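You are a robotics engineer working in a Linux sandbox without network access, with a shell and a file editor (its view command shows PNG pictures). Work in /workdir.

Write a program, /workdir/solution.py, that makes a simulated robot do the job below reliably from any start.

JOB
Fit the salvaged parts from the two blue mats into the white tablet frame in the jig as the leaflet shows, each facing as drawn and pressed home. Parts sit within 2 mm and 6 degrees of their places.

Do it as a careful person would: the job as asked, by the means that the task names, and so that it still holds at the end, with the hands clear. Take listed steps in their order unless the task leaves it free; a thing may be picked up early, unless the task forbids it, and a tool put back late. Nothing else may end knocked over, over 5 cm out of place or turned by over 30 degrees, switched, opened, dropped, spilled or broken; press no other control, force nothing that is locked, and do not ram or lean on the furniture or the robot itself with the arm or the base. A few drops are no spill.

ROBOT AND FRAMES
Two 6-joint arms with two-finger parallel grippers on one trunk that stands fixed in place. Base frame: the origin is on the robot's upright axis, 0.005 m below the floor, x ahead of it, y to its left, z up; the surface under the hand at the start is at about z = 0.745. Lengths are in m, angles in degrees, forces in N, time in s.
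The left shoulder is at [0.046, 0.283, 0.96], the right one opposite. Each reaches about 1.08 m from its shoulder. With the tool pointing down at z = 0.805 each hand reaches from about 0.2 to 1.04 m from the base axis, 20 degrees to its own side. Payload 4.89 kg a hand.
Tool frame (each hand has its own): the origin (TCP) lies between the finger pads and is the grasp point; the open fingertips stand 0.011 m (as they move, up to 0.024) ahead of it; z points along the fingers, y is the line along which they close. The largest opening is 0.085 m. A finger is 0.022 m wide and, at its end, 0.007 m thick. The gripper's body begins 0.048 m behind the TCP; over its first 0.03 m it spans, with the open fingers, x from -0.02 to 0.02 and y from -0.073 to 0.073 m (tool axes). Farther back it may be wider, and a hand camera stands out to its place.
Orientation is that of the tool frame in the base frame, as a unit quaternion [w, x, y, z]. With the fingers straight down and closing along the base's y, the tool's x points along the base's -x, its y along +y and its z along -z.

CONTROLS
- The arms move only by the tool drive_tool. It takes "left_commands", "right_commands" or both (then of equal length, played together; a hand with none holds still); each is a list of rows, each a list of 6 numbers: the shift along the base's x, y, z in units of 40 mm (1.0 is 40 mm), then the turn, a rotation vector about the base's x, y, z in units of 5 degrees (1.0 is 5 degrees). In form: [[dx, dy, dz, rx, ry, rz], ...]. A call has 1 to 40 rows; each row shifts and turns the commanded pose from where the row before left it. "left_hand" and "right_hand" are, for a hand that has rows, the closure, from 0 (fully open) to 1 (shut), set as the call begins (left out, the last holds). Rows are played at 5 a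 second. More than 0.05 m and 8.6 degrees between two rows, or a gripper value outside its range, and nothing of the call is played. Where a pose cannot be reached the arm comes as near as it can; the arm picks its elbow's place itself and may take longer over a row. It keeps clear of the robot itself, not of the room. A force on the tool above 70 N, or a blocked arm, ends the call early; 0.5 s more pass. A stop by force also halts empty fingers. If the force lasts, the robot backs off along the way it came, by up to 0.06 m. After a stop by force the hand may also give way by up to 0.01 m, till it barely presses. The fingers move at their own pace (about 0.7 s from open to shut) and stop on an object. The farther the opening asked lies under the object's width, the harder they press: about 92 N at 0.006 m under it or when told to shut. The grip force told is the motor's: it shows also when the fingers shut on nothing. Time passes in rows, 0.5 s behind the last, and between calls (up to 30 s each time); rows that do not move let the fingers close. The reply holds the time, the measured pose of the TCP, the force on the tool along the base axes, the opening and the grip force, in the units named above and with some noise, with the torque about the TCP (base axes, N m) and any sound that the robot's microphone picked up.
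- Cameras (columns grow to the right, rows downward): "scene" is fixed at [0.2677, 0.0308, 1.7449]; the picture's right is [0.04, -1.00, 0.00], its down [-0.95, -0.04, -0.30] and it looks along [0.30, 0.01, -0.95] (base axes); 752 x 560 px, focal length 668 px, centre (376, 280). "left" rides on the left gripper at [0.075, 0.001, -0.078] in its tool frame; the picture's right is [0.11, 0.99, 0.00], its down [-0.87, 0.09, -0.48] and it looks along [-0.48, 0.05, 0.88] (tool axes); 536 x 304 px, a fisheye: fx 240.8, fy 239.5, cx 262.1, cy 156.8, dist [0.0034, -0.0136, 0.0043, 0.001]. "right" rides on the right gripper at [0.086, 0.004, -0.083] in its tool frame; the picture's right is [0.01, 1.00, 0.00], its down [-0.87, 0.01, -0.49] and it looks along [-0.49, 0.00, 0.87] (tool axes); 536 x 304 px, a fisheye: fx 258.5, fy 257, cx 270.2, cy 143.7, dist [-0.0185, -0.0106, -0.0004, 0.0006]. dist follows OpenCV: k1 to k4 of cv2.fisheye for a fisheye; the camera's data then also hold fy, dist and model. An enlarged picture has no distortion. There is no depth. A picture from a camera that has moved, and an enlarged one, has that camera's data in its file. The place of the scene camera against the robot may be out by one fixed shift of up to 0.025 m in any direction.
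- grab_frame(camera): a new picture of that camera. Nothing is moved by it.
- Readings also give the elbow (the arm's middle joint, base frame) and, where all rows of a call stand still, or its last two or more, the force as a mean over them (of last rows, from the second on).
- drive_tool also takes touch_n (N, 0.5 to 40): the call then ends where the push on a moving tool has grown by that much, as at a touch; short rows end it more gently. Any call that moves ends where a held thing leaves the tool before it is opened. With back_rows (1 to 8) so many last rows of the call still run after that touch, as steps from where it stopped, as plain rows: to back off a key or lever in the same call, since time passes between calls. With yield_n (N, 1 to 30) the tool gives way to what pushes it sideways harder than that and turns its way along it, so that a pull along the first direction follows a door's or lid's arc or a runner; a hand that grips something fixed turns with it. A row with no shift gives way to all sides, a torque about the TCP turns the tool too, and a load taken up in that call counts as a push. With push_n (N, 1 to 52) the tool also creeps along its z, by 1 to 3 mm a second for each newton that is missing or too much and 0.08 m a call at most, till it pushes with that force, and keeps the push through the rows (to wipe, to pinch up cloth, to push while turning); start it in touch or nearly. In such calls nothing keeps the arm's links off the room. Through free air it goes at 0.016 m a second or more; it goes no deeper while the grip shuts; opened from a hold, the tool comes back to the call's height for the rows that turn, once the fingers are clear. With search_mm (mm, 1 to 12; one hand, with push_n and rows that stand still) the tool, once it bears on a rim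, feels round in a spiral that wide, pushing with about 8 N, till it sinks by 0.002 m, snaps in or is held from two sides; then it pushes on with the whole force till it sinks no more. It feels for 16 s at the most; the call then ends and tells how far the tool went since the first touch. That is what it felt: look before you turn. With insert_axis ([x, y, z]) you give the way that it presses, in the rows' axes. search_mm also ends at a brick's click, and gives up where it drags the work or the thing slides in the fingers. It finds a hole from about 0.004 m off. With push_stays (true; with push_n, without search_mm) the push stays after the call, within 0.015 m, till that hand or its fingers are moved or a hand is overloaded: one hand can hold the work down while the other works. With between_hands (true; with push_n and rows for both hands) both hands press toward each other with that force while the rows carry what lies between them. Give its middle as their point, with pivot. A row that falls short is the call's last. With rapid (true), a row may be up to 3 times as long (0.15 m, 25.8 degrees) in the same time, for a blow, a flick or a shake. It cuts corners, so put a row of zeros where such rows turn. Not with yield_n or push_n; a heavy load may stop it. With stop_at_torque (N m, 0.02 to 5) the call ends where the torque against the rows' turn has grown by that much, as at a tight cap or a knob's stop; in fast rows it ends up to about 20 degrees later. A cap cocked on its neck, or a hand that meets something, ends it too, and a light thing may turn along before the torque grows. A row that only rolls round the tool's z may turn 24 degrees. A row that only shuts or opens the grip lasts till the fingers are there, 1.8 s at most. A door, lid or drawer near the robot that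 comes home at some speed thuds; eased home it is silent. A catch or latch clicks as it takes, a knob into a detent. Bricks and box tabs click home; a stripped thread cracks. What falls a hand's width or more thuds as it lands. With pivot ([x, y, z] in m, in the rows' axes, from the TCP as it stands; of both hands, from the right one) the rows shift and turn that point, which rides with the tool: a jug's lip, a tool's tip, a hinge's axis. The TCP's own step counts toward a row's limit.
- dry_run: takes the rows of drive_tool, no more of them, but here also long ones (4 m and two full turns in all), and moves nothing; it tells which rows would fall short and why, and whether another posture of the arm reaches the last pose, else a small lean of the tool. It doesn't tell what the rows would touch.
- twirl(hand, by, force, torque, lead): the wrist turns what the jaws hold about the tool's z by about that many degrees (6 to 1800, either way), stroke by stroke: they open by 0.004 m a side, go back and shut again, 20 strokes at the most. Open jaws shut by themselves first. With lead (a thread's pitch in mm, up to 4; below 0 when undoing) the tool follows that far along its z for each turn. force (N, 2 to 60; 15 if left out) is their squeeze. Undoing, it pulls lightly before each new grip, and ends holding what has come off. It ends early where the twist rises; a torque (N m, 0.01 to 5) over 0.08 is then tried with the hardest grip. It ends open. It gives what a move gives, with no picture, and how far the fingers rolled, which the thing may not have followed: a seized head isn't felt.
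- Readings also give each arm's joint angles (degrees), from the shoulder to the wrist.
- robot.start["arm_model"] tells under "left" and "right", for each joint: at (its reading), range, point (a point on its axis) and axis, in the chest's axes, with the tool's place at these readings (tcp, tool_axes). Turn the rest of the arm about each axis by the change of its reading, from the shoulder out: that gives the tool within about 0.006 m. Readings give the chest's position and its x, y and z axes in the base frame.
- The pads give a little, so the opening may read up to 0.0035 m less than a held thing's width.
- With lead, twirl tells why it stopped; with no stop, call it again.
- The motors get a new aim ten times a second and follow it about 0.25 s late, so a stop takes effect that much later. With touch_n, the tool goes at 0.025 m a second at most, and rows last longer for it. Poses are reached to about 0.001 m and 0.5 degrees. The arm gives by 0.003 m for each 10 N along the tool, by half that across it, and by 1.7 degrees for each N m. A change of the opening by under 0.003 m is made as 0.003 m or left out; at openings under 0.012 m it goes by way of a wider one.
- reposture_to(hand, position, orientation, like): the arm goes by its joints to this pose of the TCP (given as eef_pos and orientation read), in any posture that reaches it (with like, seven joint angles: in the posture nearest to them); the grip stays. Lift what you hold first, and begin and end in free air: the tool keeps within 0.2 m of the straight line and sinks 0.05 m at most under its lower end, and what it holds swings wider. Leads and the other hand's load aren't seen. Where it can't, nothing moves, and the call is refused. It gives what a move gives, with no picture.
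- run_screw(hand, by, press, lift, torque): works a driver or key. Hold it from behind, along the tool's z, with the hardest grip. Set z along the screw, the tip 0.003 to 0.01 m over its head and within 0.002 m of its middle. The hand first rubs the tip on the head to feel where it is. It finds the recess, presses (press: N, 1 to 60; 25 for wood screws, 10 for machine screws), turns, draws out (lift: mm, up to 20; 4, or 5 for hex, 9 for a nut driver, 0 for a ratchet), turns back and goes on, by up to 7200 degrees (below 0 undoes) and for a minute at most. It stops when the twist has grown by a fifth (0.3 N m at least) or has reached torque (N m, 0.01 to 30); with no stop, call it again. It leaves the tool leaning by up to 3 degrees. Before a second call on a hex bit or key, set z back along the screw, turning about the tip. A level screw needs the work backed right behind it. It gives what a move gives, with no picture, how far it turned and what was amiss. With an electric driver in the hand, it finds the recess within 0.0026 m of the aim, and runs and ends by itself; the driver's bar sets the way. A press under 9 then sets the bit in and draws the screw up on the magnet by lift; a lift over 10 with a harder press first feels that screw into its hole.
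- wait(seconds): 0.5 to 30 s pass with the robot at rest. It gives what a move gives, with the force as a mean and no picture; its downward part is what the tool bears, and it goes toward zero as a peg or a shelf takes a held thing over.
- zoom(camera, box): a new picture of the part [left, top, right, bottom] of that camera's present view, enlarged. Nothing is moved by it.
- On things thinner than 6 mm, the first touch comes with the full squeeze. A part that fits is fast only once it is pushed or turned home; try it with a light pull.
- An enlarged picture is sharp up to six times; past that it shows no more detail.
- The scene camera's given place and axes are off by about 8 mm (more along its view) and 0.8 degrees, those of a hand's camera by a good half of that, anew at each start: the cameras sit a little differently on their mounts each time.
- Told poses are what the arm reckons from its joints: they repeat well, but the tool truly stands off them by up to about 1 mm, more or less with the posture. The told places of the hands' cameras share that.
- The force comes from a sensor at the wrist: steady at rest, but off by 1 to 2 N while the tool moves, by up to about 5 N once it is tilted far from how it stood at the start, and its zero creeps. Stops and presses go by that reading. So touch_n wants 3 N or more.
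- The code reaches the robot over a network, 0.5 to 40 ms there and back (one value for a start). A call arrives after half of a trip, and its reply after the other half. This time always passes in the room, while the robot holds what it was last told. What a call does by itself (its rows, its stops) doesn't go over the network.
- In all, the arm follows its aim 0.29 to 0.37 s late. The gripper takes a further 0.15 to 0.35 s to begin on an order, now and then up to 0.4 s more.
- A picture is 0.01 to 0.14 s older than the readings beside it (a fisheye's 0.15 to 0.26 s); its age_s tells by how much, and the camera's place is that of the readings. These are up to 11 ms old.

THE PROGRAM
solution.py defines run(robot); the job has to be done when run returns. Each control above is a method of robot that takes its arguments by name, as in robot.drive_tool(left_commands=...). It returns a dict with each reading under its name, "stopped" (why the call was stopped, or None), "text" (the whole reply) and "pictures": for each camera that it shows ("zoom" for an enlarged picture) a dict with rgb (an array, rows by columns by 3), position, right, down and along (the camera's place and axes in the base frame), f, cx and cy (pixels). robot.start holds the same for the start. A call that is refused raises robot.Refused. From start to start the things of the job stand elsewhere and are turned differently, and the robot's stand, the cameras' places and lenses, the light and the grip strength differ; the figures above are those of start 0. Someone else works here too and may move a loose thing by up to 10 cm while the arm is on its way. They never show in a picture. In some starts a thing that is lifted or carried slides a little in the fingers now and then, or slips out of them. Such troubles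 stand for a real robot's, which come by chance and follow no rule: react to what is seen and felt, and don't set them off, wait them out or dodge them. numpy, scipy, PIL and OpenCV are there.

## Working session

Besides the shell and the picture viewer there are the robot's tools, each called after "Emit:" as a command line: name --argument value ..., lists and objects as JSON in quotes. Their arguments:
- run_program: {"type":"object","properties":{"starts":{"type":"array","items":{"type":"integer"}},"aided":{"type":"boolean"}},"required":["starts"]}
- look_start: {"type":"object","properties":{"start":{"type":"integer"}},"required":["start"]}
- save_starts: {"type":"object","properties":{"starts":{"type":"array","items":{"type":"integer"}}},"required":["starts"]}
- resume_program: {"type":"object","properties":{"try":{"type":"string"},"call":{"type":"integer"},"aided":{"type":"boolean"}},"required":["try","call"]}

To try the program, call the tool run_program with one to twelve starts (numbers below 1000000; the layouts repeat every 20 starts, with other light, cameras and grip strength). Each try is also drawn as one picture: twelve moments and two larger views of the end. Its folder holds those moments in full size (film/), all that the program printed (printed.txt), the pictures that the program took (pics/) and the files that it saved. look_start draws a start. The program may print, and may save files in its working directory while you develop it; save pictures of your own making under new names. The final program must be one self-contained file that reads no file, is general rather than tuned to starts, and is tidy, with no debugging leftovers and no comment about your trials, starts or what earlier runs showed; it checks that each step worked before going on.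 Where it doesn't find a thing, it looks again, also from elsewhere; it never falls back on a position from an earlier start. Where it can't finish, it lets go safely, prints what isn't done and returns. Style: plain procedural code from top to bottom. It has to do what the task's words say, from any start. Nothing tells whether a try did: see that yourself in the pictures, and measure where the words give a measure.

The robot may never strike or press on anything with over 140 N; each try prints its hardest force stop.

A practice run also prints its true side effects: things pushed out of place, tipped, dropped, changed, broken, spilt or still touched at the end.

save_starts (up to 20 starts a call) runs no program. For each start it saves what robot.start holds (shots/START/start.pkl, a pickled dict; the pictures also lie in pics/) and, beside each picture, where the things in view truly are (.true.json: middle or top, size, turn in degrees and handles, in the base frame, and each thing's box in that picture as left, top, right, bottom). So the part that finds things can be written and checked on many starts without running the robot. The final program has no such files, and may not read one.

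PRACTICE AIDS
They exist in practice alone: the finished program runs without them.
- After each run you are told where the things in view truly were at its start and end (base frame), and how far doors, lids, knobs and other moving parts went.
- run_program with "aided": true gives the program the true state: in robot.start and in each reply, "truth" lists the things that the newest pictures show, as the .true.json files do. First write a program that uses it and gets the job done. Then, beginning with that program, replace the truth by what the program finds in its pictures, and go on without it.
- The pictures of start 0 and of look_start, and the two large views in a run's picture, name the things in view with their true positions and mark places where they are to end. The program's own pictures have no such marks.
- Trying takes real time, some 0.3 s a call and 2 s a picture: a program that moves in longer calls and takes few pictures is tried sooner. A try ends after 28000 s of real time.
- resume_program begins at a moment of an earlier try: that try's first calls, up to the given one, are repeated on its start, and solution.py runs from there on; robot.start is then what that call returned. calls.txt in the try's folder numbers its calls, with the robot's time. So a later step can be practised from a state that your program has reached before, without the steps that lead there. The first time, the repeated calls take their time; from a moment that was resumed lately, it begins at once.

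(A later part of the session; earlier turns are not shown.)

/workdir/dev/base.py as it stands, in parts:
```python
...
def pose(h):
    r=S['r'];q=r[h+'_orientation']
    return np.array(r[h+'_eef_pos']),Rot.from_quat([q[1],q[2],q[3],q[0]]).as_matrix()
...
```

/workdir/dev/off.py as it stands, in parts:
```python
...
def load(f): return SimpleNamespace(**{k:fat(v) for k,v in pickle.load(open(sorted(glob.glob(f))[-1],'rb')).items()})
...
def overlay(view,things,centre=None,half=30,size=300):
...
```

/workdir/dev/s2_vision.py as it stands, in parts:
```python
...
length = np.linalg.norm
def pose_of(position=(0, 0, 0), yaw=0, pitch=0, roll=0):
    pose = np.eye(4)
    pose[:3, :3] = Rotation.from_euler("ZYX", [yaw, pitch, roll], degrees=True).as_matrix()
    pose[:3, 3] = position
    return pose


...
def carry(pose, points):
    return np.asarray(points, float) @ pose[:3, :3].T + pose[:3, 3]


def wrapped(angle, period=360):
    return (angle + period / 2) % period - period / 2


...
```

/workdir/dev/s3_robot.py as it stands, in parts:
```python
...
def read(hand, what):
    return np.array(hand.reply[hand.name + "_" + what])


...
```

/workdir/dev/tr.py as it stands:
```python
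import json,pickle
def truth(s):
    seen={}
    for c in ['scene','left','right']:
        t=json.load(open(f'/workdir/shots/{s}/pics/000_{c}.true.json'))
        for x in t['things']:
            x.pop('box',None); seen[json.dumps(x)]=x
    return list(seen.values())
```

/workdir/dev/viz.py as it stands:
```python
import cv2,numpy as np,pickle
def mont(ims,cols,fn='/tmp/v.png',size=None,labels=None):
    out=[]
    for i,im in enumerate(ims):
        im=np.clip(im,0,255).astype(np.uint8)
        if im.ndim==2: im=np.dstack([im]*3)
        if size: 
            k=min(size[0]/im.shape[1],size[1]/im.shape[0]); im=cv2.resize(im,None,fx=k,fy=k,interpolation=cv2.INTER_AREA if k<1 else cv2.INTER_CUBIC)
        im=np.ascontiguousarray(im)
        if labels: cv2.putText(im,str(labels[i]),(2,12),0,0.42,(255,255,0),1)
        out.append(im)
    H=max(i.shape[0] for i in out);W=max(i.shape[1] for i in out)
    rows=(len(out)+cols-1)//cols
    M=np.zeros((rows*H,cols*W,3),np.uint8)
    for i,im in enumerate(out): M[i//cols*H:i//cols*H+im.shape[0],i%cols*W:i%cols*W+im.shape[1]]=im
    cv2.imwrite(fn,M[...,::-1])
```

View /workdir/start0/pics/000_scene.png

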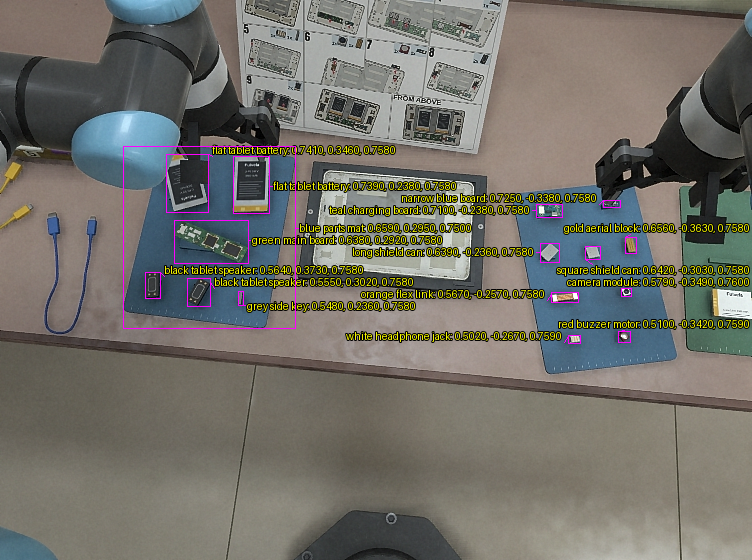

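```bash
cd /workdir/runs; grep -v '   \. ' 011_start3/log.txt | cut -c1-190 | grep -v -E 'spot|^[0-9]+ [0-9]+ press ' | head -150
```

```text
18 30 touch [ 0.29  0.34 -0.19] the tool's z of: [200.0, -140.0] / chest position: [0.0001, -0.0001, 0.9599] / chest axes: [[1.0, 0.0, 0.0], [0.0, 1.0, 0.0], [0.0, 0.0, 1.0]] / stopped in ro
19 31 calibrate left 6 [-5.73  0.53  6.96 -0.38 -0.11  0.42] 988.273 0.084 <587.79 6.91 754.84 | -84.78 -0.09 0.02>
41 65 touch [-0.37  0.53  0.29] he tool's z of: [140.0, -200.0] / chest position: [0.0001, -0.0001, 0.9599] / chest axes: [[1.0, 0.0, 0.0], [0.0, 1.0, 0.0], [0.0, 0.0, 1.0]] / stopped in row
42 66 calibrate right 6 [-2.59 -0.48  0.67  0.16 -0.33  0.5 ] 987.007 0.070 <588.56 6.58 754.28 | -84.86 -0.05 0.04>
45 69 ===== charging board left 180 16.968
49 104 seen 0.850 0.938 <384.63 312.41 752.35 | -162.92 0.19 -0.09>
51 107 grip 19.500 19.753 16.8 tips over foot -0.516 <-0.60 -0.65 -23.35 | -179.94 0.22 -0.32>
56 114 hover 0.996 <-0.23 -0.06 -0.37 | -0.01 -0.05 0.08> 0.807 <0.37 0.38 -0.15 | 0.03 -0.60 0.33> rel <0.24 0.58 6.23 | 0.15 -0.74 0.21>
56 114 step [ 0. -0. -0.] [0.5 1.5 0. ]
59 115 hover 0.996 <-0.08 0.02 -0.04 | 0.01 -0.02 0.04> 0.819 <0.21 0.39 -0.12 | 0.14 -0.33 0.15> rel <-0.24 0.15 5.92 | 0.23 0.46 -1.27>
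59 115 step [-1. -0. -0.] [-0.5 -2.   0. ]
62 117 hover 0.996 <0.00 -0.33 -0.05 | 0.02 -0.03 0.05> 0.714 <-0.13 -0.05 -0.12 | 0.07 -0.48 0.07> rel <-0.39 -0.23 6.23 | 0.16 -0.34 0.65>
62 117 step [ 0. -1. -0.] [ 1.5 -0.5  0. ]
65 118 hover 0.992 <0.18 -0.09 -0.29 | 0.01 -0.04 0.03> 0.822 <0.05 0.19 -0.11 | 0.10 -0.35 0.09> rel <0.61 0.42 6.08 | 0.21 1.15 1.16>
65 118 step [-0.  1. -0.] [-1.  1.  0.]
67 121 landed <0.79 0.30 1.88 | 0.21 1.15 1.16>
68 121 landed seen 0.803 <-0.23 -0.29 1.86 | 0.26 0.33 0.04>
73 125 released 1.000 <-0.25 -0.61 1.45 | 0.30 -3.17 -0.29> [[teal charging board [0.538 -0.078 0.757] -85.000 0]]
75 129 top 4.463 2.864
83 139 pressed 0.993 <0.11 0.13 0.49 | 0.43 -3.62 -0.58> [[teal charging board [0.539 -0.079 0.756] -85.000 0]]
84 140 ===== main board left 0 -90.603
88 148 seen 0.872 0.990 <458.68 312.25 752.28 | -90.57 -0.08 0.35>
90 151 grip 25.700 27.654 0.0 tips over foot 0.161 <0.02 -0.25 -23.62 | 0.08 0.01 0.27>
93 156 grip 27.700 27.654 17.2 tips over foot -0.439 <-0.08 -0.25 -23.02 | 0.08 0.01 0.27>
98 161 hover 0.952 <0.06 0.21 0.40 | 0.02 0.03 -0.03> 0.963 <0.15 0.09 0.47 | 0.05 -0.20 -2.60> rel <0.32 -0.17 6.25 | 0.16 -0.45 -2.50>
98 161 step [-1.  0. -0.] [ 0.5 -3.   0. ]
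101 163 hover 0.976 <-0.07 0.10 0.10 | 0.02 0.04 0.01> 0.953 <0.01 0.02 0.41 | -0.06 -0.27 -2.66> rel <-0.12 -0.35 7.52 | 0.13 -0.02 0.35>
101 163 step [ 1. -0. -0.] [0.  1.5 0. ]
104 164 hover 0.955 <-0.11 0.05 0.29 | -0.01 0.00 -0.01> 0.947 <0.02 0.04 0.38 | 0.00 -0.30 -2.69> rel <0.15 0.52 6.29 | 0.15 0.54 -1.11>
104 164 step [-1.  0. -0.] [-0.5 -1.   0. ]
107 166 hover 0.974 <-0.13 0.04 0.25 | -0.02 -0.01 0.01> 0.966 <0.15 -0.19 0.44 | 0.01 -0.31 -2.62> rel <0.04 -0.35 6.28 | 0.15 -0.30 -0.27>
107 166 step [-0. -0. -0.] [ 0.5 -1.   0. ]
109 170 landed <0.17 0.07 0.58 | 0.15 -0.30 -0.44>
110 170 landed seen 0.969 <0.27 0.29 1.38 | 0.15 -0.07 0.58>
115 174 released 0.948 <0.15 0.11 1.75 | 0.16 -0.04 0.08> [[green main board [0.531 0.015 0.758] -85.000 0]]
117 177 top 4.375 3.753
125 187 pressed 0.976 <0.32 0.49 1.77 | -0.04 -0.06 -0.18> [[green main board [0.531 0.015 0.758] -85.000 0]]
127 192 ===== square shield can right 0 -3.142
131 196 seen 0.970 1.000 <609.01 -242.02 751.94 | -3.21 -0.35 -0.02>
133 199 grip 17.500 17.778 17.3 tips over foot -0.266 <0.08 0.53 -23.66 | -0.35 -0.35 0.09>
138 206 hover 0.958 <0.55 -0.03 0.29 | 0.01 0.06 -0.02> 1.000 <0.21 0.31 -0.05 | -0.03 3.51 -0.63> rel <-0.05 0.78 5.90 | 0.16 3.31 -0.55>
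138 206 step [-1.  1. -0.] [-3.  -0.5  0. ]
141 207 hover 0.975 <0.55 -0.03 0.01 | 0.01 0.07 -0.04> 0.917 <-0.14 0.45 -0.06 | 0.21 3.77 -0.31> rel <0.04 -0.52 6.40 | 0.40 0.48 -0.03>
141 207 step [ 1.  0. -0.] [ 0.   1.  -0.5]
144 208 hover 0.987 <0.69 -0.16 0.17 | 0.02 0.05 -0.04> 1.000 <-0.05 0.31 -0.07 | 0.17 4.98 -0.46> rel <-0.42 0.27 6.04 | -0.19 1.50 -1.22>
144 208 step [-1. -0. -0.] [-1. -2.  0.]
147 210 hover 0.973 <0.45 0.07 0.23 | 0.02 0.04 -0.04> 0.825 <0.02 0.48 -0.06 | 0.14 3.69 -0.40> rel <0.47 0.37 6.13 | -0.14 -0.35 0.75>
147 210 step [ 0.  0. -0.] [1. 1. 0.]
149 213 landed <0.49 0.57 3.23 | -0.14 -0.35 0.75>
150 213 landed seen 0.958 <0.15 -0.03 3.20 | -0.19 0.24 -0.07>
155 217 released 0.977 <-2.13 -0.72 3.55 | -0.00 -0.59 0.01> [[green main board [0.530 0.015 0.758] -85.000 0] [square shield can [0.530 0.015 0.761] -175.000 0]]
157 220 top 4.290 2.568
165 230 pressed 0.987 <-0.47 -0.01 1.95 | 0.06 0.19 -0.34> [[green main board [0.531 0.015 0.756] -85.000 0] [square shield can [0.531 0.015 0.759] -175.000 0]]
166 231 ===== long shield can right 0 -89.799
170 236 seen 0.974 1.000 <597.79 -182.09 751.88 | -89.86 -0.26 0.04>
172 238 grip 17.500 17.778 17.0 tips over foot 0.398 <-0.08 -0.01 -24.33 | -0.03 -0.34 -0.20>
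177 244 hover 1.000 <0.25 -0.17 -0.10 | -0.02 0.10 0.02> 0.958 <-0.29 0.29 0.04 | 0.36 -3.02 0.35> rel <-0.33 0.19 5.45 | 0.33 -3.17 0.18>
177 244 step [ 0. -2. -0.] [ 4.   0.5 -0.5]
180 245 hover 1.000 <0.59 0.20 -0.10 | 0.02 0.11 0.02> 0.972 <0.26 0.50 0.08 | 0.33 -4.19 0.28> rel <0.06 0.68 5.54 | -0.12 -0.36 -0.11>
180 245 step [-1.  0. -0.] [ 0.  -0.5  0. ]
183 247 hover 1.000 <0.24 -0.02 -0.09 | -0.02 0.10 0.04> 0.993 <0.54 0.47 -0.02 | -0.31 2.06 -0.53> rel <0.57 -0.22 5.52 | -0.72 6.10 -0.25>
183 247 step [-0.  3. -0.] [-6.  -0.5  0.5]
186 248 hover 1.000 <0.44 -0.09 0.04 | 0.00 0.11 0.03> 0.951 <-0.03 0.46 0.05 | 0.40 -3.29 0.38> rel <-0.81 0.44 5.73 | 0.47 -5.26 0.76>
186 248 step [ 0. -3. -0.] [ 5.   1.  -0.5]
188 252 landed <-0.97 0.85 2.13 | 0.47 -5.26 0.76>
189 252 landed seen 0.932 <-0.39 -0.30 2.16 | 0.35 -5.53 0.55>
194 256 released 0.967 <-1.54 -0.98 3.89 | -0.09 1.02 0.13> [[long shield can [0.526 0.051 0.760] 95.000 0]]
196 259 top 4.410 2.568
204 269 pressed 0.856 <-1.31 -0.41 0.31 | -1.71 0.85 -1.57> [[long shield can [0.527 0.052 0.759] 95.000 0]]
205 270 ===== flex link right 0 -80.828
209 275 seen 0.924 1.000 <530.75 -206.18 751.79 | -80.79 0.41 -0.02>
211 278 grip 8.900 8.889 25.2 tips over foot -0.274 <0.38 0.39 -23.71 | 0.13 0.31 0.21>
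216 283 hover 0.971 <0.91 -0.31 -0.21 | -0.06 0.09 0.02> 0.814 <0.03 0.98 0.07 | 2.55 0.06 1.58> rel <-0.97 1.86 6.63 | 2.71 -0.08 1.63>
216 283 step [-1. -1. -0.] [ 0.   2.  -2.5]
219 284 hover 0.970 <0.86 -0.52 -0.16 | -0.07 0.08 0.04> 0.790 <0.06 0.60 0.01 | 2.58 0.06 1.76> rel <-0.35 0.04 6.71 | 0.15 0.23 -0.29>
219 284 step [ 0. -0. -0.] [-0.5  0.   0. ]
222 286 hover 0.970 <1.05 -0.36 0.06 | -0.06 0.09 0.01> 0.787 <0.27 0.73 0.01 | 2.59 -0.09 1.63> rel <-0.23 -0.08 6.50 | 0.16 -0.39 -0.59>
223 288 landed <-0.33 -0.07 1.79 | 0.16 -0.39 -0.59>
224 288 landed seen 0.806 <-0.55 -0.03 1.78 | 0.04 -0.39 0.58>
229 292 released 0.908 <-1.00 0.76 1.96 | -2.34 1.92 -0.02> [[orange flex link [0.537 -0.051 0.760] -87.000 0]]
231 296 top 3.704 2.963
239 306 pressed 0.542 <-0.50 -0.22 -0.17 | -2.96 1.16 -1.69> [[orange flex link [0.538 -0.051 0.759] -87.000 0]]
240 307 Traceback (most recent call last):
  File "solution.py", line 785, in run
    try: _run(_R(robot))
         ~~~~^^^^^^^^^^^
  File "solution.py", line 735, in run
    try: fit_part(hands, part, parts, build_model("frame", scale))
         ~~~~~~~~^^^^^^^^^^^^^^^^^^^^^^^^^^^^^^^^^^^^^^^^^^^^^^^^^
  File "solution.py", line 649, in fit_part
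    hand, part.pose, turn = choose(hands, part)
                            ~~~~~~^^^^^^^^^^^^^
  File "solution.py", line 627, in choose
    pose = nudged(part.pose, (0, 0, 0, same))
  File "solution.py", line 94, in nudged
    return pose @ pose_of(change[:3], *change[3:6])
           ~~~~~^~~~~~~~~~~~~~~~~~~~~~~~~~~~~~~~~~~
ValueError: matmul: Input operand 0 does not have enough dimensions (has 0, gufunc core with signature (n?,k),(k,m?)->(n?,m?) requires 1)

240 307 real 414.450 cpu 64.009
```

```bash
cd /workdir/dev; cat > t6.py <<'E'
exec(open('off.py').read())
d=load('../runs/011_start0/k0058_hover*')
v=d.views[0]
print(v.image.shape)
mont([v.image],1,size=(1300,900))
E
python3 t6.py
```

```text
(536, 536, 3)
```

View /tmp/v.png

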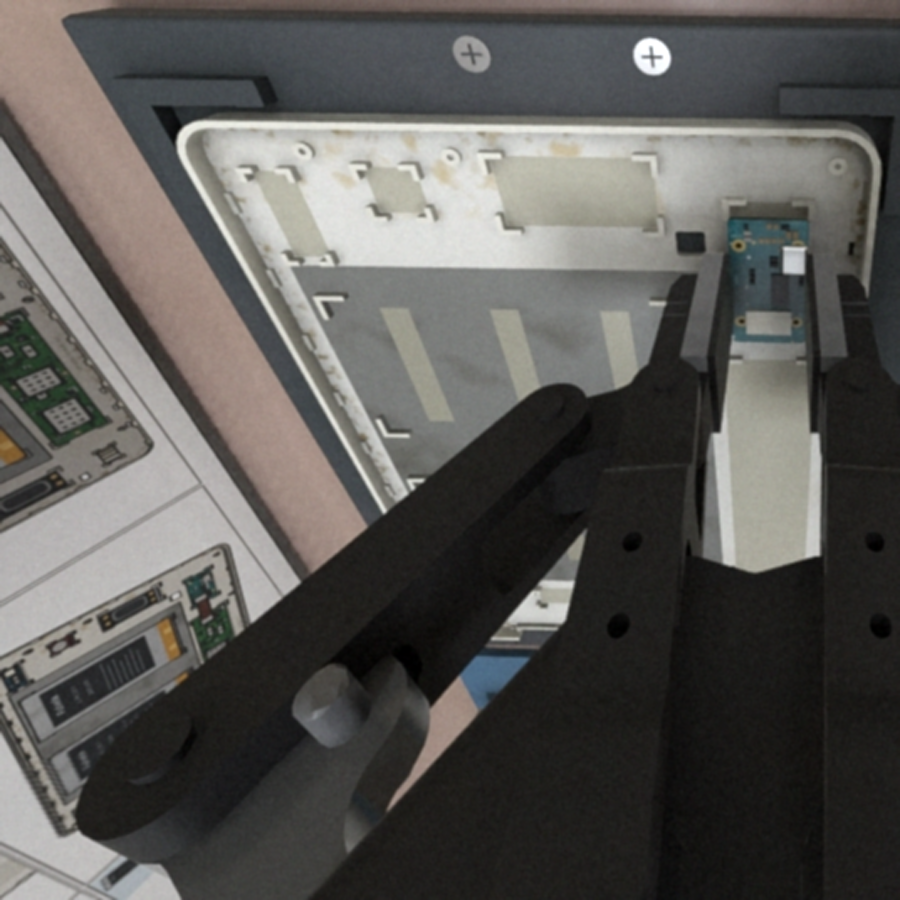

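```bash
cd /workdir/dev; cat > t6.py <<'E'
exec(open('off.py').read())
print([ (t['name'],) for t in truth(0)][:40]); print(truth(0)[3])
S={'teal':[(82,-57)],'main':[(-13,-57)],'square':[(-13,-57)],'long':[(-51,-57)],'flex':[(54,-57)],'jack':[(-103,-61)],'key':[(-121,44.6)],'camera':[(-99,66)],'aerial':[(-93,30)],'buzzer':[(104,38)],'narrow':[(96,68)],'speaker':[(-102,-16),(104,-8)],'flat tablet battery':[(-41,20),(41,20)]}
for s in range(20):
    T=truth(s)
    fr=[t for t in T if 'frame' in t['name']][0]
    F=pose_of(np.array(fr['centre'])*1000,fr['yaw'])
    mats=[t for t in T if 'blue parts mat' in t['name']]
    out=[];rot=''
    for t in T:
        for k in S:
            if k in t['name'] and 'centre' in t:
                c=np.array(t['centre'])*1000
                r=[min(max(length(c[:2]-a),length(carry(F,(*q,0))[:2]-a)) for a in ((60,420),(60,-420))) for q in S[k]]
                out.append((int(max(r)),k))
                if t.get('tilt'): rot+=' TILT %s %s'%(k,t['tilt'])
                if k in('main','flat tablet battery') and mats:
                    m=min(mats,key=lambda m:length(np.array(m['centre'])*1000-c)); rot+=' %s %d'%(k[:4],wrapped(t['yaw']-m['yaw'],180))
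    print(s,fr['centre'],fr['yaw'],sorted(out)[::-1][:4],rot)
E
python3 t6.py
```

```text
[('flat tablet battery',), ('flat tablet battery',), ('black tablet speaker',), ('black tablet speaker',), ('green main board',), ('teal charging board',), ('long shield can',), ('square shield can',), ('orange flex link',), ('white headphone jack',), ('gold aerial block',), ('camera module',), ('red buzzer motor',), ('narrow blue board',), ('grey side key',), ('blue parts mat',)]
{'name': 'black tablet speaker', 'centre': [0.555, 0.302, 0.758], 'size': [0.02, 0.039, 0.005], 'yaw': 67.0, 'tilt': 0, 'foot_top_z': [0.756, 0.761]}Traceback (most recent call last):
  File "/workdir/dev/t6.py", line 6, in <module>
    fr=[t for t in T if 'frame' in t['name']][0]
       ~~~~~~~~~~~~~~~~~~~~~~~~~~~~~~~~~~~~~~^^^
IndexError: list index out of range
```

```bash
cd /workdir/dev; python3 - <<'E'
from tr import truth
import json
for s in (0,1): print([t for t in truth(s)[15:]])
print(json.load(open('/workdir/shots/0/pics/000_scene.true.json')).keys())
E
cat t3.py; cat q.py | head -30; grep -h "calibrate left" ../runs/01[02]*/log.txt | cut -c1-150
```

```text
[{'name': 'blue parts mat', 'centre': [0.659, 0.295, 0.75], 'size': [0.222, 0.291, 0.011], 'yaw': -95.0, 'tilt': 0, 'foot_top_z': [0.745, 0.756]}]
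[{'name': 'blue parts mat', 'centre': [0.705, -0.075, 0.749], 'size': [0.183, 0.306, 0.011], 'yaw': -79.0, 'tilt': 0, 'foot_top_z': [0.743, 0.754]}]
dict_keys(['time_s', 'things'])
from off import *
from geo import grid
R=pickle.load(open('/tmp/R.pkl','rb'));rows={}
for s,o,_ in R:
    d=load(f'../runs/010_start{s}/k*survey.pkl')
    for n in ('charging board','narrow board','flex link'):
        sh,ce,p,_=max(o[n],key=lambda r:r[0]-r[1]/2);v=d.views[np.argmin([length(m.mean(0)-p[:3,3]) for m in d.mats])]
        rows.setdefault(n,[]).append(ortho(v,p@np.diag([d.scale]*3+[1]),22,12,0.125,2))
mont([im for n in rows for im in rows[n]+[np.median(rows[n],0)]],5)
from geo import *
np.set_printoptions(precision=3,suppress=True,linewidth=200)
st,out=pickle.load(open('../runs/007_start0/q.pkl','rb'))
m=st['arm_model']['right'];ch=T(np.eye(3),np.array(st['chest position'])*1000)
J=[0,1,3,4,5,6]
def fk(q):
    M=ch.copy()
    for a,j in zip(q,J):
        ax=np.array(m['axis'][j]);R=Rot.from_rotvec(ax/np.linalg.norm(ax)*(a-m['at'][j]),degrees=True).as_matrix();p=np.array(m['point'][j])*1000
        M=M@T(R,p-R@p)
    return M@T(Rot.from_matrix(np.array(m['tool_axes']).T).as_matrix(),np.array(m['tcp'])*1000)
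def err(A,B): return np.r_[A[:3,3]-B[:3,3],Rot.from_matrix(A[:3,:3]@B[:3,:3].T).as_rotvec()*300]
def ik(M,q): return least_squares(lambda q:err(fk(q),M),q).x
def tp(r):
    q=r['right_orientation'];return T(Rot.from_quat(q[1:]+q[:1]).as_matrix(),np.array(r['right_eef_pos'])*1000)
Ms=[inv(tp(r))@camT(z) for _,r,z in out]
mount=T(Rot.from_matrix([M[:3,:3] for M in Ms]).mean().as_matrix(),np.mean([M[:3,3] for M in Ms],0))
np.set_printoptions(precision=2)
cmd=tp(st);Mp=cmd.copy()
for i,(rr,r,z) in enumerate(out):
    for row in rr:
        cmd[:3,3]+=np.array(row[:3])*40;cmd[:3,:3]=Rot.from_rotvec(np.array(row[3:])*5,degrees=True).as_matrix()@cmd[:3,:3]
    M=camT(z)@inv(mount);M[:3,3]=(M[:3,3]+tp(r)[:3,3])/2
    f=lambda e:' '.join('%5.2f'%v for v in np.r_[e[:3],np.degrees(e[3:]/300)])
    s=np.sum(rr,0)
    if i<1 or 8<i<22 or i>26 and (i>53 or i%3==0):print(i,f(np.r_[s[:3]*40,np.radians(s[3:]*5)*300]),'|',f(err(M,Mp)),'|',f(err(M,cmd)))
    Mp=M
18 28 calibrate left 6 [ 0.94  0.74  1.39  0.04  0.22 -0.03  1.17 -3.85 12.16 -0.01  0.16  0.08 -0.03] 0.070 <699.87 178.76 755.66 | -83.00 0.01 -0.01
18 27 calibrate left 6 [  4.56  -5.18  -9.96  -0.62   0.19   0.36 -12.81  -6.21  13.62   0.56   0.02  -0.11  -0.01] 0.065 <696.58 61.37 759.79 | -54.9
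18 26 calibrate left 6 [-8.64 -1.8   4.59  0.09 -0.03 -0.19  6.04 -1.88  6.75 -0.09 -0.07  0.14 -0.02] 0.081 <548.16 -110.54 758.21 | -94.03 -0.02 0.1
18 28 calibrate left 6 [-0.66 -0.13 -5.6   0.15 -0.2  -0.3   4.32  1.97 -3.91 -0.18 -0.19 -0.23  0.02] 0.079 <613.47 -35.82 756.01 | -70.76 -0.35 -1.2
18 26 calibrate left 6 [-2.76 -0.   -3.18 -0.7   0.41 -0.22  0.17  3.61 -8.12  0.73  0.04  0.26  0.03] 0.078 <594.45 -2.38 752.48 | -75.44 -0.10 0.11>
18 26 calibrate left 6 [-6.22  0.26  6.65 -0.39 -0.02  0.31  6.89 -2.84 -1.3   0.41 -0.05 -0.15 -0.01] 0.064 <587.84 6.88 755.21 | -84.75 -0.00 0.14> 
18 26 calibrate left 5 [ -3.68  -2.09  -1.99  -0.38   0.4    0.38  -2.26   0.43 -21.38   0.45   0.23  -0.26   0.05] 0.061 <602.32 81.84 752.11 | -86.5
18 26 calibrate left 6 [-1.46  3.58  0.   -0.25 -0.44  0.15  5.19  1.3   5.03  0.14 -0.4  -0.11 -0.01] 0.063 <652.48 25.55 751.60 | -89.28 -0.05 -0.13
18 29 calibrate left 6 [  1.16  -7.56   3.09   0.14  -0.22  -0.28  -2.71  -2.45 -12.92  -0.17  -0.05   0.22   0.02] 0.106 <611.02 117.18 748.30 | -68.
19 33 calibrate left 6 [-1.35 -4.53  9.72  0.14  0.54  0.23] 974.159 0.073 <699.14 178.26 756.48 | -83.09 0.06 0.01>
19 31 calibrate left 6 [ 2.29  1.58 -7.66 -0.1   0.31 -0.47] 975.746 0.094 <557.79 44.42 755.53 | -89.24 -0.00 0.03>
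19 28 calibrate left 6 [-3.74 -1.91  5.31 -0.56 -0.07 -0.09] 989.801 0.096 <708.36 -151.18 747.80 | -95.65 -0.06 0.02>
19 30 calibrate left 6 [ 0.16  0.84 -3.16 -0.07  0.2  -0.74] 1019.511 0.091 <551.32 -8.55 748.97 | -74.49 1.01 0.13>
```

```bash
cd /workdir/dev; cat > t6.py <<'E'
exec(open('off.py').read())
S={'teal':[(82,-57)],'main':[(-13,-57)],'square':[(-13,-57)],'long':[(-51,-57)],'flex':[(54,-57)],'jack':[(-103,-61)],'key':[(-121,44.6)],'camera':[(-99,66)],'aerial':[(-93,30)],'buzzer':[(104,38)],'narrow':[(96,68)],'speaker':[(-102,-16),(104,-8)],'flat tablet battery':[(-41,20),(41,20)]}
FR={1:(700,179,-83),14:(697,61,-55),8:(708,-151,-96),6:(652,25,-89),7:(611,117,-68),16:(548,-110,-94)}
for s in range(20):
    T=truth(s)
    mats=[t for t in T if 'blue parts mat' in t['name']]
    out=[];rot=''
    for t in T:
        for k in S:
            if k in t['name'] and 'centre' in t:
                c=np.array(t['centre'])*1000
                if s in FR:
                    F=pose_of((*FR[s][:2],0),FR[s][2])
                    r=[min(max(length(c[:2]-a),length(carry(F,(*q,0))[:2]-a)) for a in ((60,420),(60,-420))) for q in S[k]]
                    out.append((int(max(r)),k))
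                if t.get('tilt'): rot+=' TILT %s %s'%(k,t['tilt'])
                if k in('main','flat tablet battery') and mats:
                    m=min(mats,key=lambda m:length(np.array(m['centre'])*1000-c)); rot+=' %s %d'%(k[:4],wrapped(t['yaw']-m['yaw'],180))
    print(s,len(T),sorted(out)[::-1][:4],rot)
print([(t['name'],t['size']) for t in truth(3)])
E
python3 t6.py; grep spot ../runs/012_start21/log.txt | head -4;  python3 -c "
from tr import truth
print([(t['name'],t['centre'],t['yaw']) for t in truth(1)[:5]])"
```

```text
0 16 []  flat 24 flat 8 main -16
1 16 [(882, 'narrow'), (882, 'aerial'), (854, 'speaker'), (839, 'square')]  flat -24 flat 0 main 20
2 16 []  TILT flex 3
3 16 [] 
4 16 []  TILT flex 3
5 16 []  TILT flex 4
6 16 [(853, 'camera'), (821, 'aerial'), (769, 'speaker'), (769, 'speaker')]  flat -16 flat 14 main -2 TILT flex 3
7 16 [(829, 'key'), (804, 'flat tablet battery'), (792, 'flat tablet battery'), (766, 'speaker')] 
8 16 [(903, 'flat tablet battery'), (887, 'flat tablet battery'), (831, 'speaker'), (809, 'main')] 
9 16 []  flat -31 flat -7 main -43 TILT flex 3
10 16 []  flat 25 flat -1 main -3
11 16 []  flat -28 flat 1 main -34 TILT flex 6
12 16 []  flat 24 flat -9 main 16 TILT flex 4
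13 16 []  flat 3 flat 16 main -10
14 16 [(873, 'camera'), (868, 'narrow'), (839, 'buzzer'), (836, 'aerial')]  flat -21 flat -19 main 16 TILT flex 3
15 16 []  flat 23 flat 31 main 21
16 16 [(834, 'narrow'), (741, 'teal'), (720, 'flex'), (710, 'camera')]  flat -5 flat 25 main -1 TILT flex 3
17 16 []  flat 0 flat -8 main 4
18 16 []  flat 29 flat 29 main 26
19 16 []  flat -6 flat 7 main -16
[('flat tablet battery', [0.055, 0.099, 0.004]), ('flat tablet battery', [0.055, 0.099, 0.004]), ('black tablet speaker', [0.02, 0.039, 0.005]), ('black tablet speaker', [0.02, 0.039, 0.005]), ('green main board', [0.118, 0.028, 0.004]), ('teal charging board', [0.039, 0.02, 0.003]), ('long shield can', [0.026, 0.018, 0.003]), ('square shield can', [0.018, 0.018, 0.003]), ('orange flex link', [0.039, 0.012, 0.003]), ('white headphone jack', [0.016, 0.009, 0.006]), ('gold aerial block', [0.012, 0.024, 0.004]), ('camera module', [0.011, 0.011, 0.006]), ('red buzzer motor', [0.013, 0.013, 0.005]), ('narrow blue board', [0.026, 0.01, 0.003]), ('grey side key', [0.004, 0.021, 0.005]), ('green parts mat', [0.141, 0.281, 0.01])]
47 73 spot battery 0.949 <714.43 560.53 754.75 | -102.64 0.38 -0.26>
47 73 spot battery 0.943 <706.64 465.48 754.45 | -78.95 0.01 -0.14>
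47 73 spot main board 0.890 <598.79 515.11 754.60 | 121.02 -0.19 -0.11>
47 73 spot charging board 0.737 <517.35 568.53 754.72 | 153.78 -0.52 -0.82>
[('flat tablet battery', [0.715, 0.561, 0.757], -103.0), ('flat tablet battery', [0.707, 0.466, 0.757], -79.0), ('black tablet speaker', [0.521, 0.514, 0.757], -86.0), ('black tablet speaker', [0.8, -0.007, 0.756], -9.0), ('green main board', [0.599, 0.515, 0.757], 121.0)]
```

```bash
cd /workdir/dev; cat > t6.py <<'E'
exec(open('off.py').read())
ims=[]
for s in (21,25,28,32):
    for n,h in (('flex',28),('main',70)):
        d=load(f'../runs/012_start{s}/k*views_{n}*')
        for v in (d.views[:2] if n=='flex' else d.views[1:3]):
            ims.append(overlay(v,[],d.pose[:3,3],h,330))
mont(ims,4)
E
python3 t6.py; for s in 21 25 28 32; do grep -v '   \. ' ../runs/012_start$s/log.txt | grep -A4 -E "===== (main|flex)" | cut -c1-120; done
```

```text
86 168 ===== main board left 0.988 top-foot 3.107 model 3.700 width 27.260 [ 0.4 -0.1  1.1]
90 173 grip below top 0.8 over foot 2.3 rose 0.3 dw -2.5 g 0 [0.6 0.4 0.7] False
94 179 grip below top 1.3 over foot 1.8 rose 0.4 dw -1.7 g 0 [0.5 0.2 3.3] False
99 184 grip below top 3.0 over foot 0.1 rose 0.1 dw -0.1 g 13 [1.  0.5 0.1] False
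103 189 grip below top 4.4 over foot -1.3 rose 1.0 dw -0.1 g 14 [-0.1 -0.3  3.8] False
--
172 290 ===== flex link right 0.979 top-foot 1.998 model 2.921 width 38.943 [0.3 0.7 0.2]
176 295 grip below top 1.5 over foot 0.5 rose 0.0 dw -2.5 g 0 [0.2 0.3 0.1] False
180 300 grip below top 1.1 over foot 0.9 rose 0.0 dw -2.5 g 0 [0.1 0.5 0.1] False
185 305 grip below top 2.8 over foot -0.8 rose 0.0 dw -2.5 g 0 [-0.1  0.5  0.2] False
199 327 ===== headphone jack right 1.000 top-foot 4.357 model 5.257 width 9.249 [0.1 0.5 0.9]
90 162 ===== main board left 0.991 top-foot 3.019 model 3.706 width 27.311 [ 0.  -0.1  0.7]
94 168 grip below top 1.2 over foot 1.8 rose 0.7 dw -2.5 g 0 [-1.1 -0.1  3.4] False
98 172 grip below top 1.8 over foot 1.2 rose 1.4 dw -2.5 g 0 [-0.8 -0.1  4.5] False
103 178 grip below top 3.0 over foot 0.0 rose 0.0 dw -0.0 g 18 [-0.2  0.3  0.5] False
107 183 grip below top 3.4 over foot -0.4 rose -1.2 dw -0.0 g 17 [ 0.  -0.2  0.5] False
--
184 296 ===== flex link right 0.941 top-foot 2.725 model 2.926 width 39.016 [ 0.7 -0.9  0.8]
188 302 grip below top 1.2 over foot 1.5 rose 0.0 dw -2.7 g 0 [ 0.3 -0.5 -0.1] False
192 306 grip below top 1.9 over foot 0.8 rose 0.0 dw -2.7 g 0 [ 0.8 -0.8 -0.2] False
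197 312 grip below top 2.8 over foot -0.1 rose 0.0 dw -2.7 g 0 [-0.1 -0.8 -0.4] False
201 317 grip below top 4.3 over foot -1.6 rose 0.1 dw 0.1 g 16 [ 0.7 -1.2  0.2] False
82 158 ===== main board left 0.968 top-foot 3.778 model 3.764 width 27.734 [0.2 0.4 1.6]
86 164 grip below top 0.7 over foot 3.1 rose 0.0 dw -2.9 g 0 [-0.1  0.2  0.6] False
90 169 grip below top 1.8 over foot 2.0 rose 0.7 dw -2.9 g 0 [-0.8  0.   3. ] False
95 174 grip below top 3.1 over foot 0.7 rose 0.2 dw -2.9 g 0 [-0.7  0.4  0.6] False
99 179 grip below top 4.2 over foot -0.4 rose 0.3 dw -0.2 g 16 [0.1 0.4 0.6] False
--
176 289 ===== flex link right 0.967 top-foot 2.910 model 2.972 width 39.620 [-0.5  0.6  1.9]
180 294 grip below top 0.9 over foot 2.0 rose 1.2 dw -1.9 g 1 [-0.6  0.4  3.1] False
184 299 grip below top 1.7 over foot 1.2 rose 0.0 dw -1.9 g 0 [0.1 0.5 1.4] False
189 304 grip below top 2.3 over foot 0.6 rose 0.1 dw -1.9 g 0 [-0.4  0.6  1.1] False
193 309 grip below top 3.8 over foot -0.9 rose 0.2 dw -1.9 g 0 [0.6 0.7 1.1] False
88 161 ===== main board left 0.957 top-foot 3.425 model 3.878 width 28.574 [-0.5  0.   1. ]
92 166 grip below top 1.1 over foot 2.3 rose 0.8 dw -2.6 g 0 [0.1 0.4 2.7] False
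96 172 grip below top 2.1 over foot 1.3 rose 1.6 dw -2.1 g 0 [ 0.2 -0.2  1.3] True
101 177 grip below top 2.8 over foot 0.6 rose 0.8 dw -1.9 g 2 [2.4 0.6 5. ] False
105 182 grip below top 3.4 over foot 0.0 rose 1.4 dw -2.6 g 2 [ 2.9 -0.6  6. ] False
--
182 290 ===== flex link right 0.975 top-foot 3.529 model 3.061 width 40.819 [ 0.4 -0.4  1. ]
186 295 grip below top 0.4 over foot 3.2 rose 0.5 dw -2.1 g 0 [-0.3 -0.8  1.9] False
190 300 grip below top 1.6 over foot 2.0 rose 0.0 dw -2.1 g 0 [ 0.  -0.1  0.6] False
195 305 grip below top 3.6 over foot -0.0 rose 1.0 dw -2.1 g 0 [-1.  -0.8  3.5] False
199 310 grip below top 4.7 over foot -1.1 rose 0.1 dw -0.0 g 18 [ 0.1 -0.7 -0.1] False
```

View /tmp/v.png

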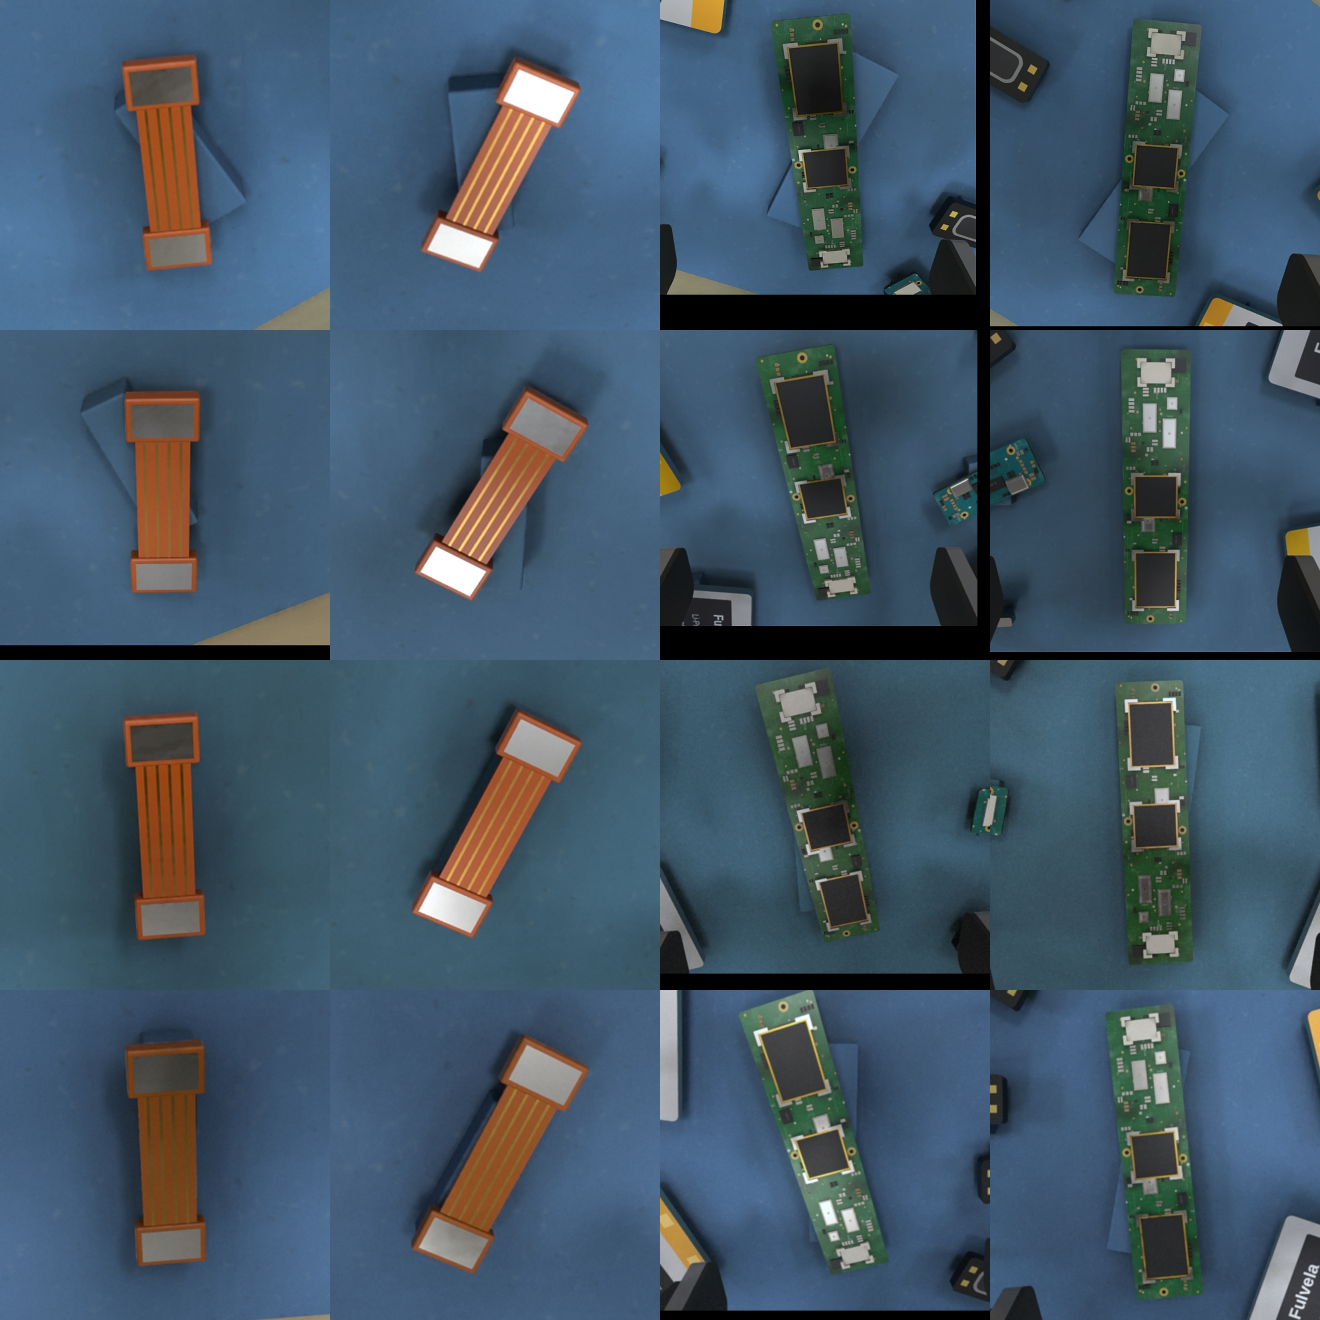

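```bash
cd /workdir/dev; cat > t6.py <<'E'
exec(open('off.py').read())
ims=[]
d=load('../runs/011_start0/k*end_side_key*')
for v in d.views: ims.append(overlay(v,[],d.seat[:3,3],20,330))
d=load('../runs/011_start0/k*hover_side_key*')
ims.append(overlay(d.views[1],[],d.pose[:3,3],20,330))
for n in ('camera','aerial'):
    d=load('../runs/011_start0/k*end_%s*'%n)
    for v in d.views[::2]: ims.append(overlay(v,[],d.seat[:3,3],20,330))
mont(ims,4)
E
python3 t6.py; grep -A62 "===== side key" ../runs/011_start0/log.txt | cut -c1-150 | grep -v -E "hover|step" | tail -32
```

```text
299 391 released 0.974 <0.63 -1.24 0.76 | 0.26 -0.15 0.56> [[grey side key [0.729 0.123 0.761] -95.000 0]]
300 392    . l 4  [729.7 123.1 793.2] [ 0.2 -0.9  0.4] w 0.0 g 68 
301 394    . l 10 {'touch_n': 4} [729.9 123.2 788.2] [ 0.4 -1.   1.6] w 0.0 g 82 stopped in row 8 (left hand): the force on the tool changed by as muc
301 394 top 5.342 5.293
302 396    . l 6 {'push_n': 8} [729.9 123.2 787.9] [-1.8 -0.3  9.6] w 0.0 g 82 
302 396 press 8 5.042
303 398    . l 6 {'push_n': 16} [729.9 123.1 787.7] [-4.   0.3 14.8] w 0.0 g 81 
303 398 press 16 4.842
304 400    . l 6 {'push_n': 30} [729.9 122.7 787.5] [-8.   1.4 28.9] w 0.0 g 82 
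304 400 press 30 4.642
305 402    . l 6 {'push_n': 50} [729.9 122.7 787.3] [-13.4   1.4  50.2] w 0.0 g 81 
305 402 press 50 4.442
306 403    . l 2  [730.2 123.2 803.3] [0.1 0.2 0. ] w 0.0 g 67 
307 404    . l 2  [730.1 123.1 803.2] [ 0.2 -0.1 -0.4] w 0.0 g 67 
309 404 pressed 0.978 <0.90 -1.36 0.88 | -0.00 -0.25 0.72> [[grey side key [0.729 0.122 0.761] -95.000 0]]
310 405    . l 2  [729.8 123.3 843.8] [-0.2 -1.  -0.2] w 0.0 g 67 
311 409    . l 15  [399.7 504.2 945.2] [ 0.6 -0.9  0.3] w 0.0 g 67 
311 409 ===== camera module right 180 285.395
312 412    . r 12 {'right_hand': 0.71} [ 582.2 -371.3  823.2] [-0.1  0.5 -0.4] w 24.8 g 0 
314 414    . r 6  [ 575.5 -344.7  798.3] [ 0.3 -0.4  0.3] w 24.8 g 0 
315 414 seen 0.679 0.922 <575.69 -345.29 757.60 | 144.07 -0.34 0.09>
316 416    . r 5  [ 575.6 -345.8  783.8] [-0.7  0.3  1.2] w 24.8 g 0 
317 417    . r 1 {'right_hand': 0.91} [ 575.6 -345.8  783.8] [-1.2  0.5  1.5] w 10.8 g 44 
317 417 grip 10.800 10.389 44.1 tips over foot 2.207 <-0.21 0.41 -26.20 | 179.96 -0.31 0.20>
318 418    . r 4  [ 575.5 -345.8  814.2] [-0.4  0.3  0. ] w 10.8 g 44 
319 423    . r 18  [746.7  99.2 812. ] [ 0.3 -0.3  0.2] w 10.8 g 45 
320 424    . r 4  [746.8  99.1 791.7] [0.3 0.4 0.2] w 10.8 g 44 
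323 426    . r 3  [747.6 100.1 791.9] [ 0.3 -0.6  0. ] w 10.8 g 45 
326 428    . r 10 {'touch_n': 5} [747.7  99.8 786.8] [-0.3 -0.4  1.2] w 10.8 g 44 stopped in row 9 (right hand): the force on the tool changed by as m
326 428 landed <0.35 0.07 1.73 | -0.34 0.52 1.52>
327 428 landed seen 0.716 <-0.14 -0.10 1.70 | -0.55 0.75 1.51>
328 429    . r 1 {'right_hand': 0.84} [747.7  99.8 786.8] [-0.2 -0.1  0.3] w 13.6 g 0 
```

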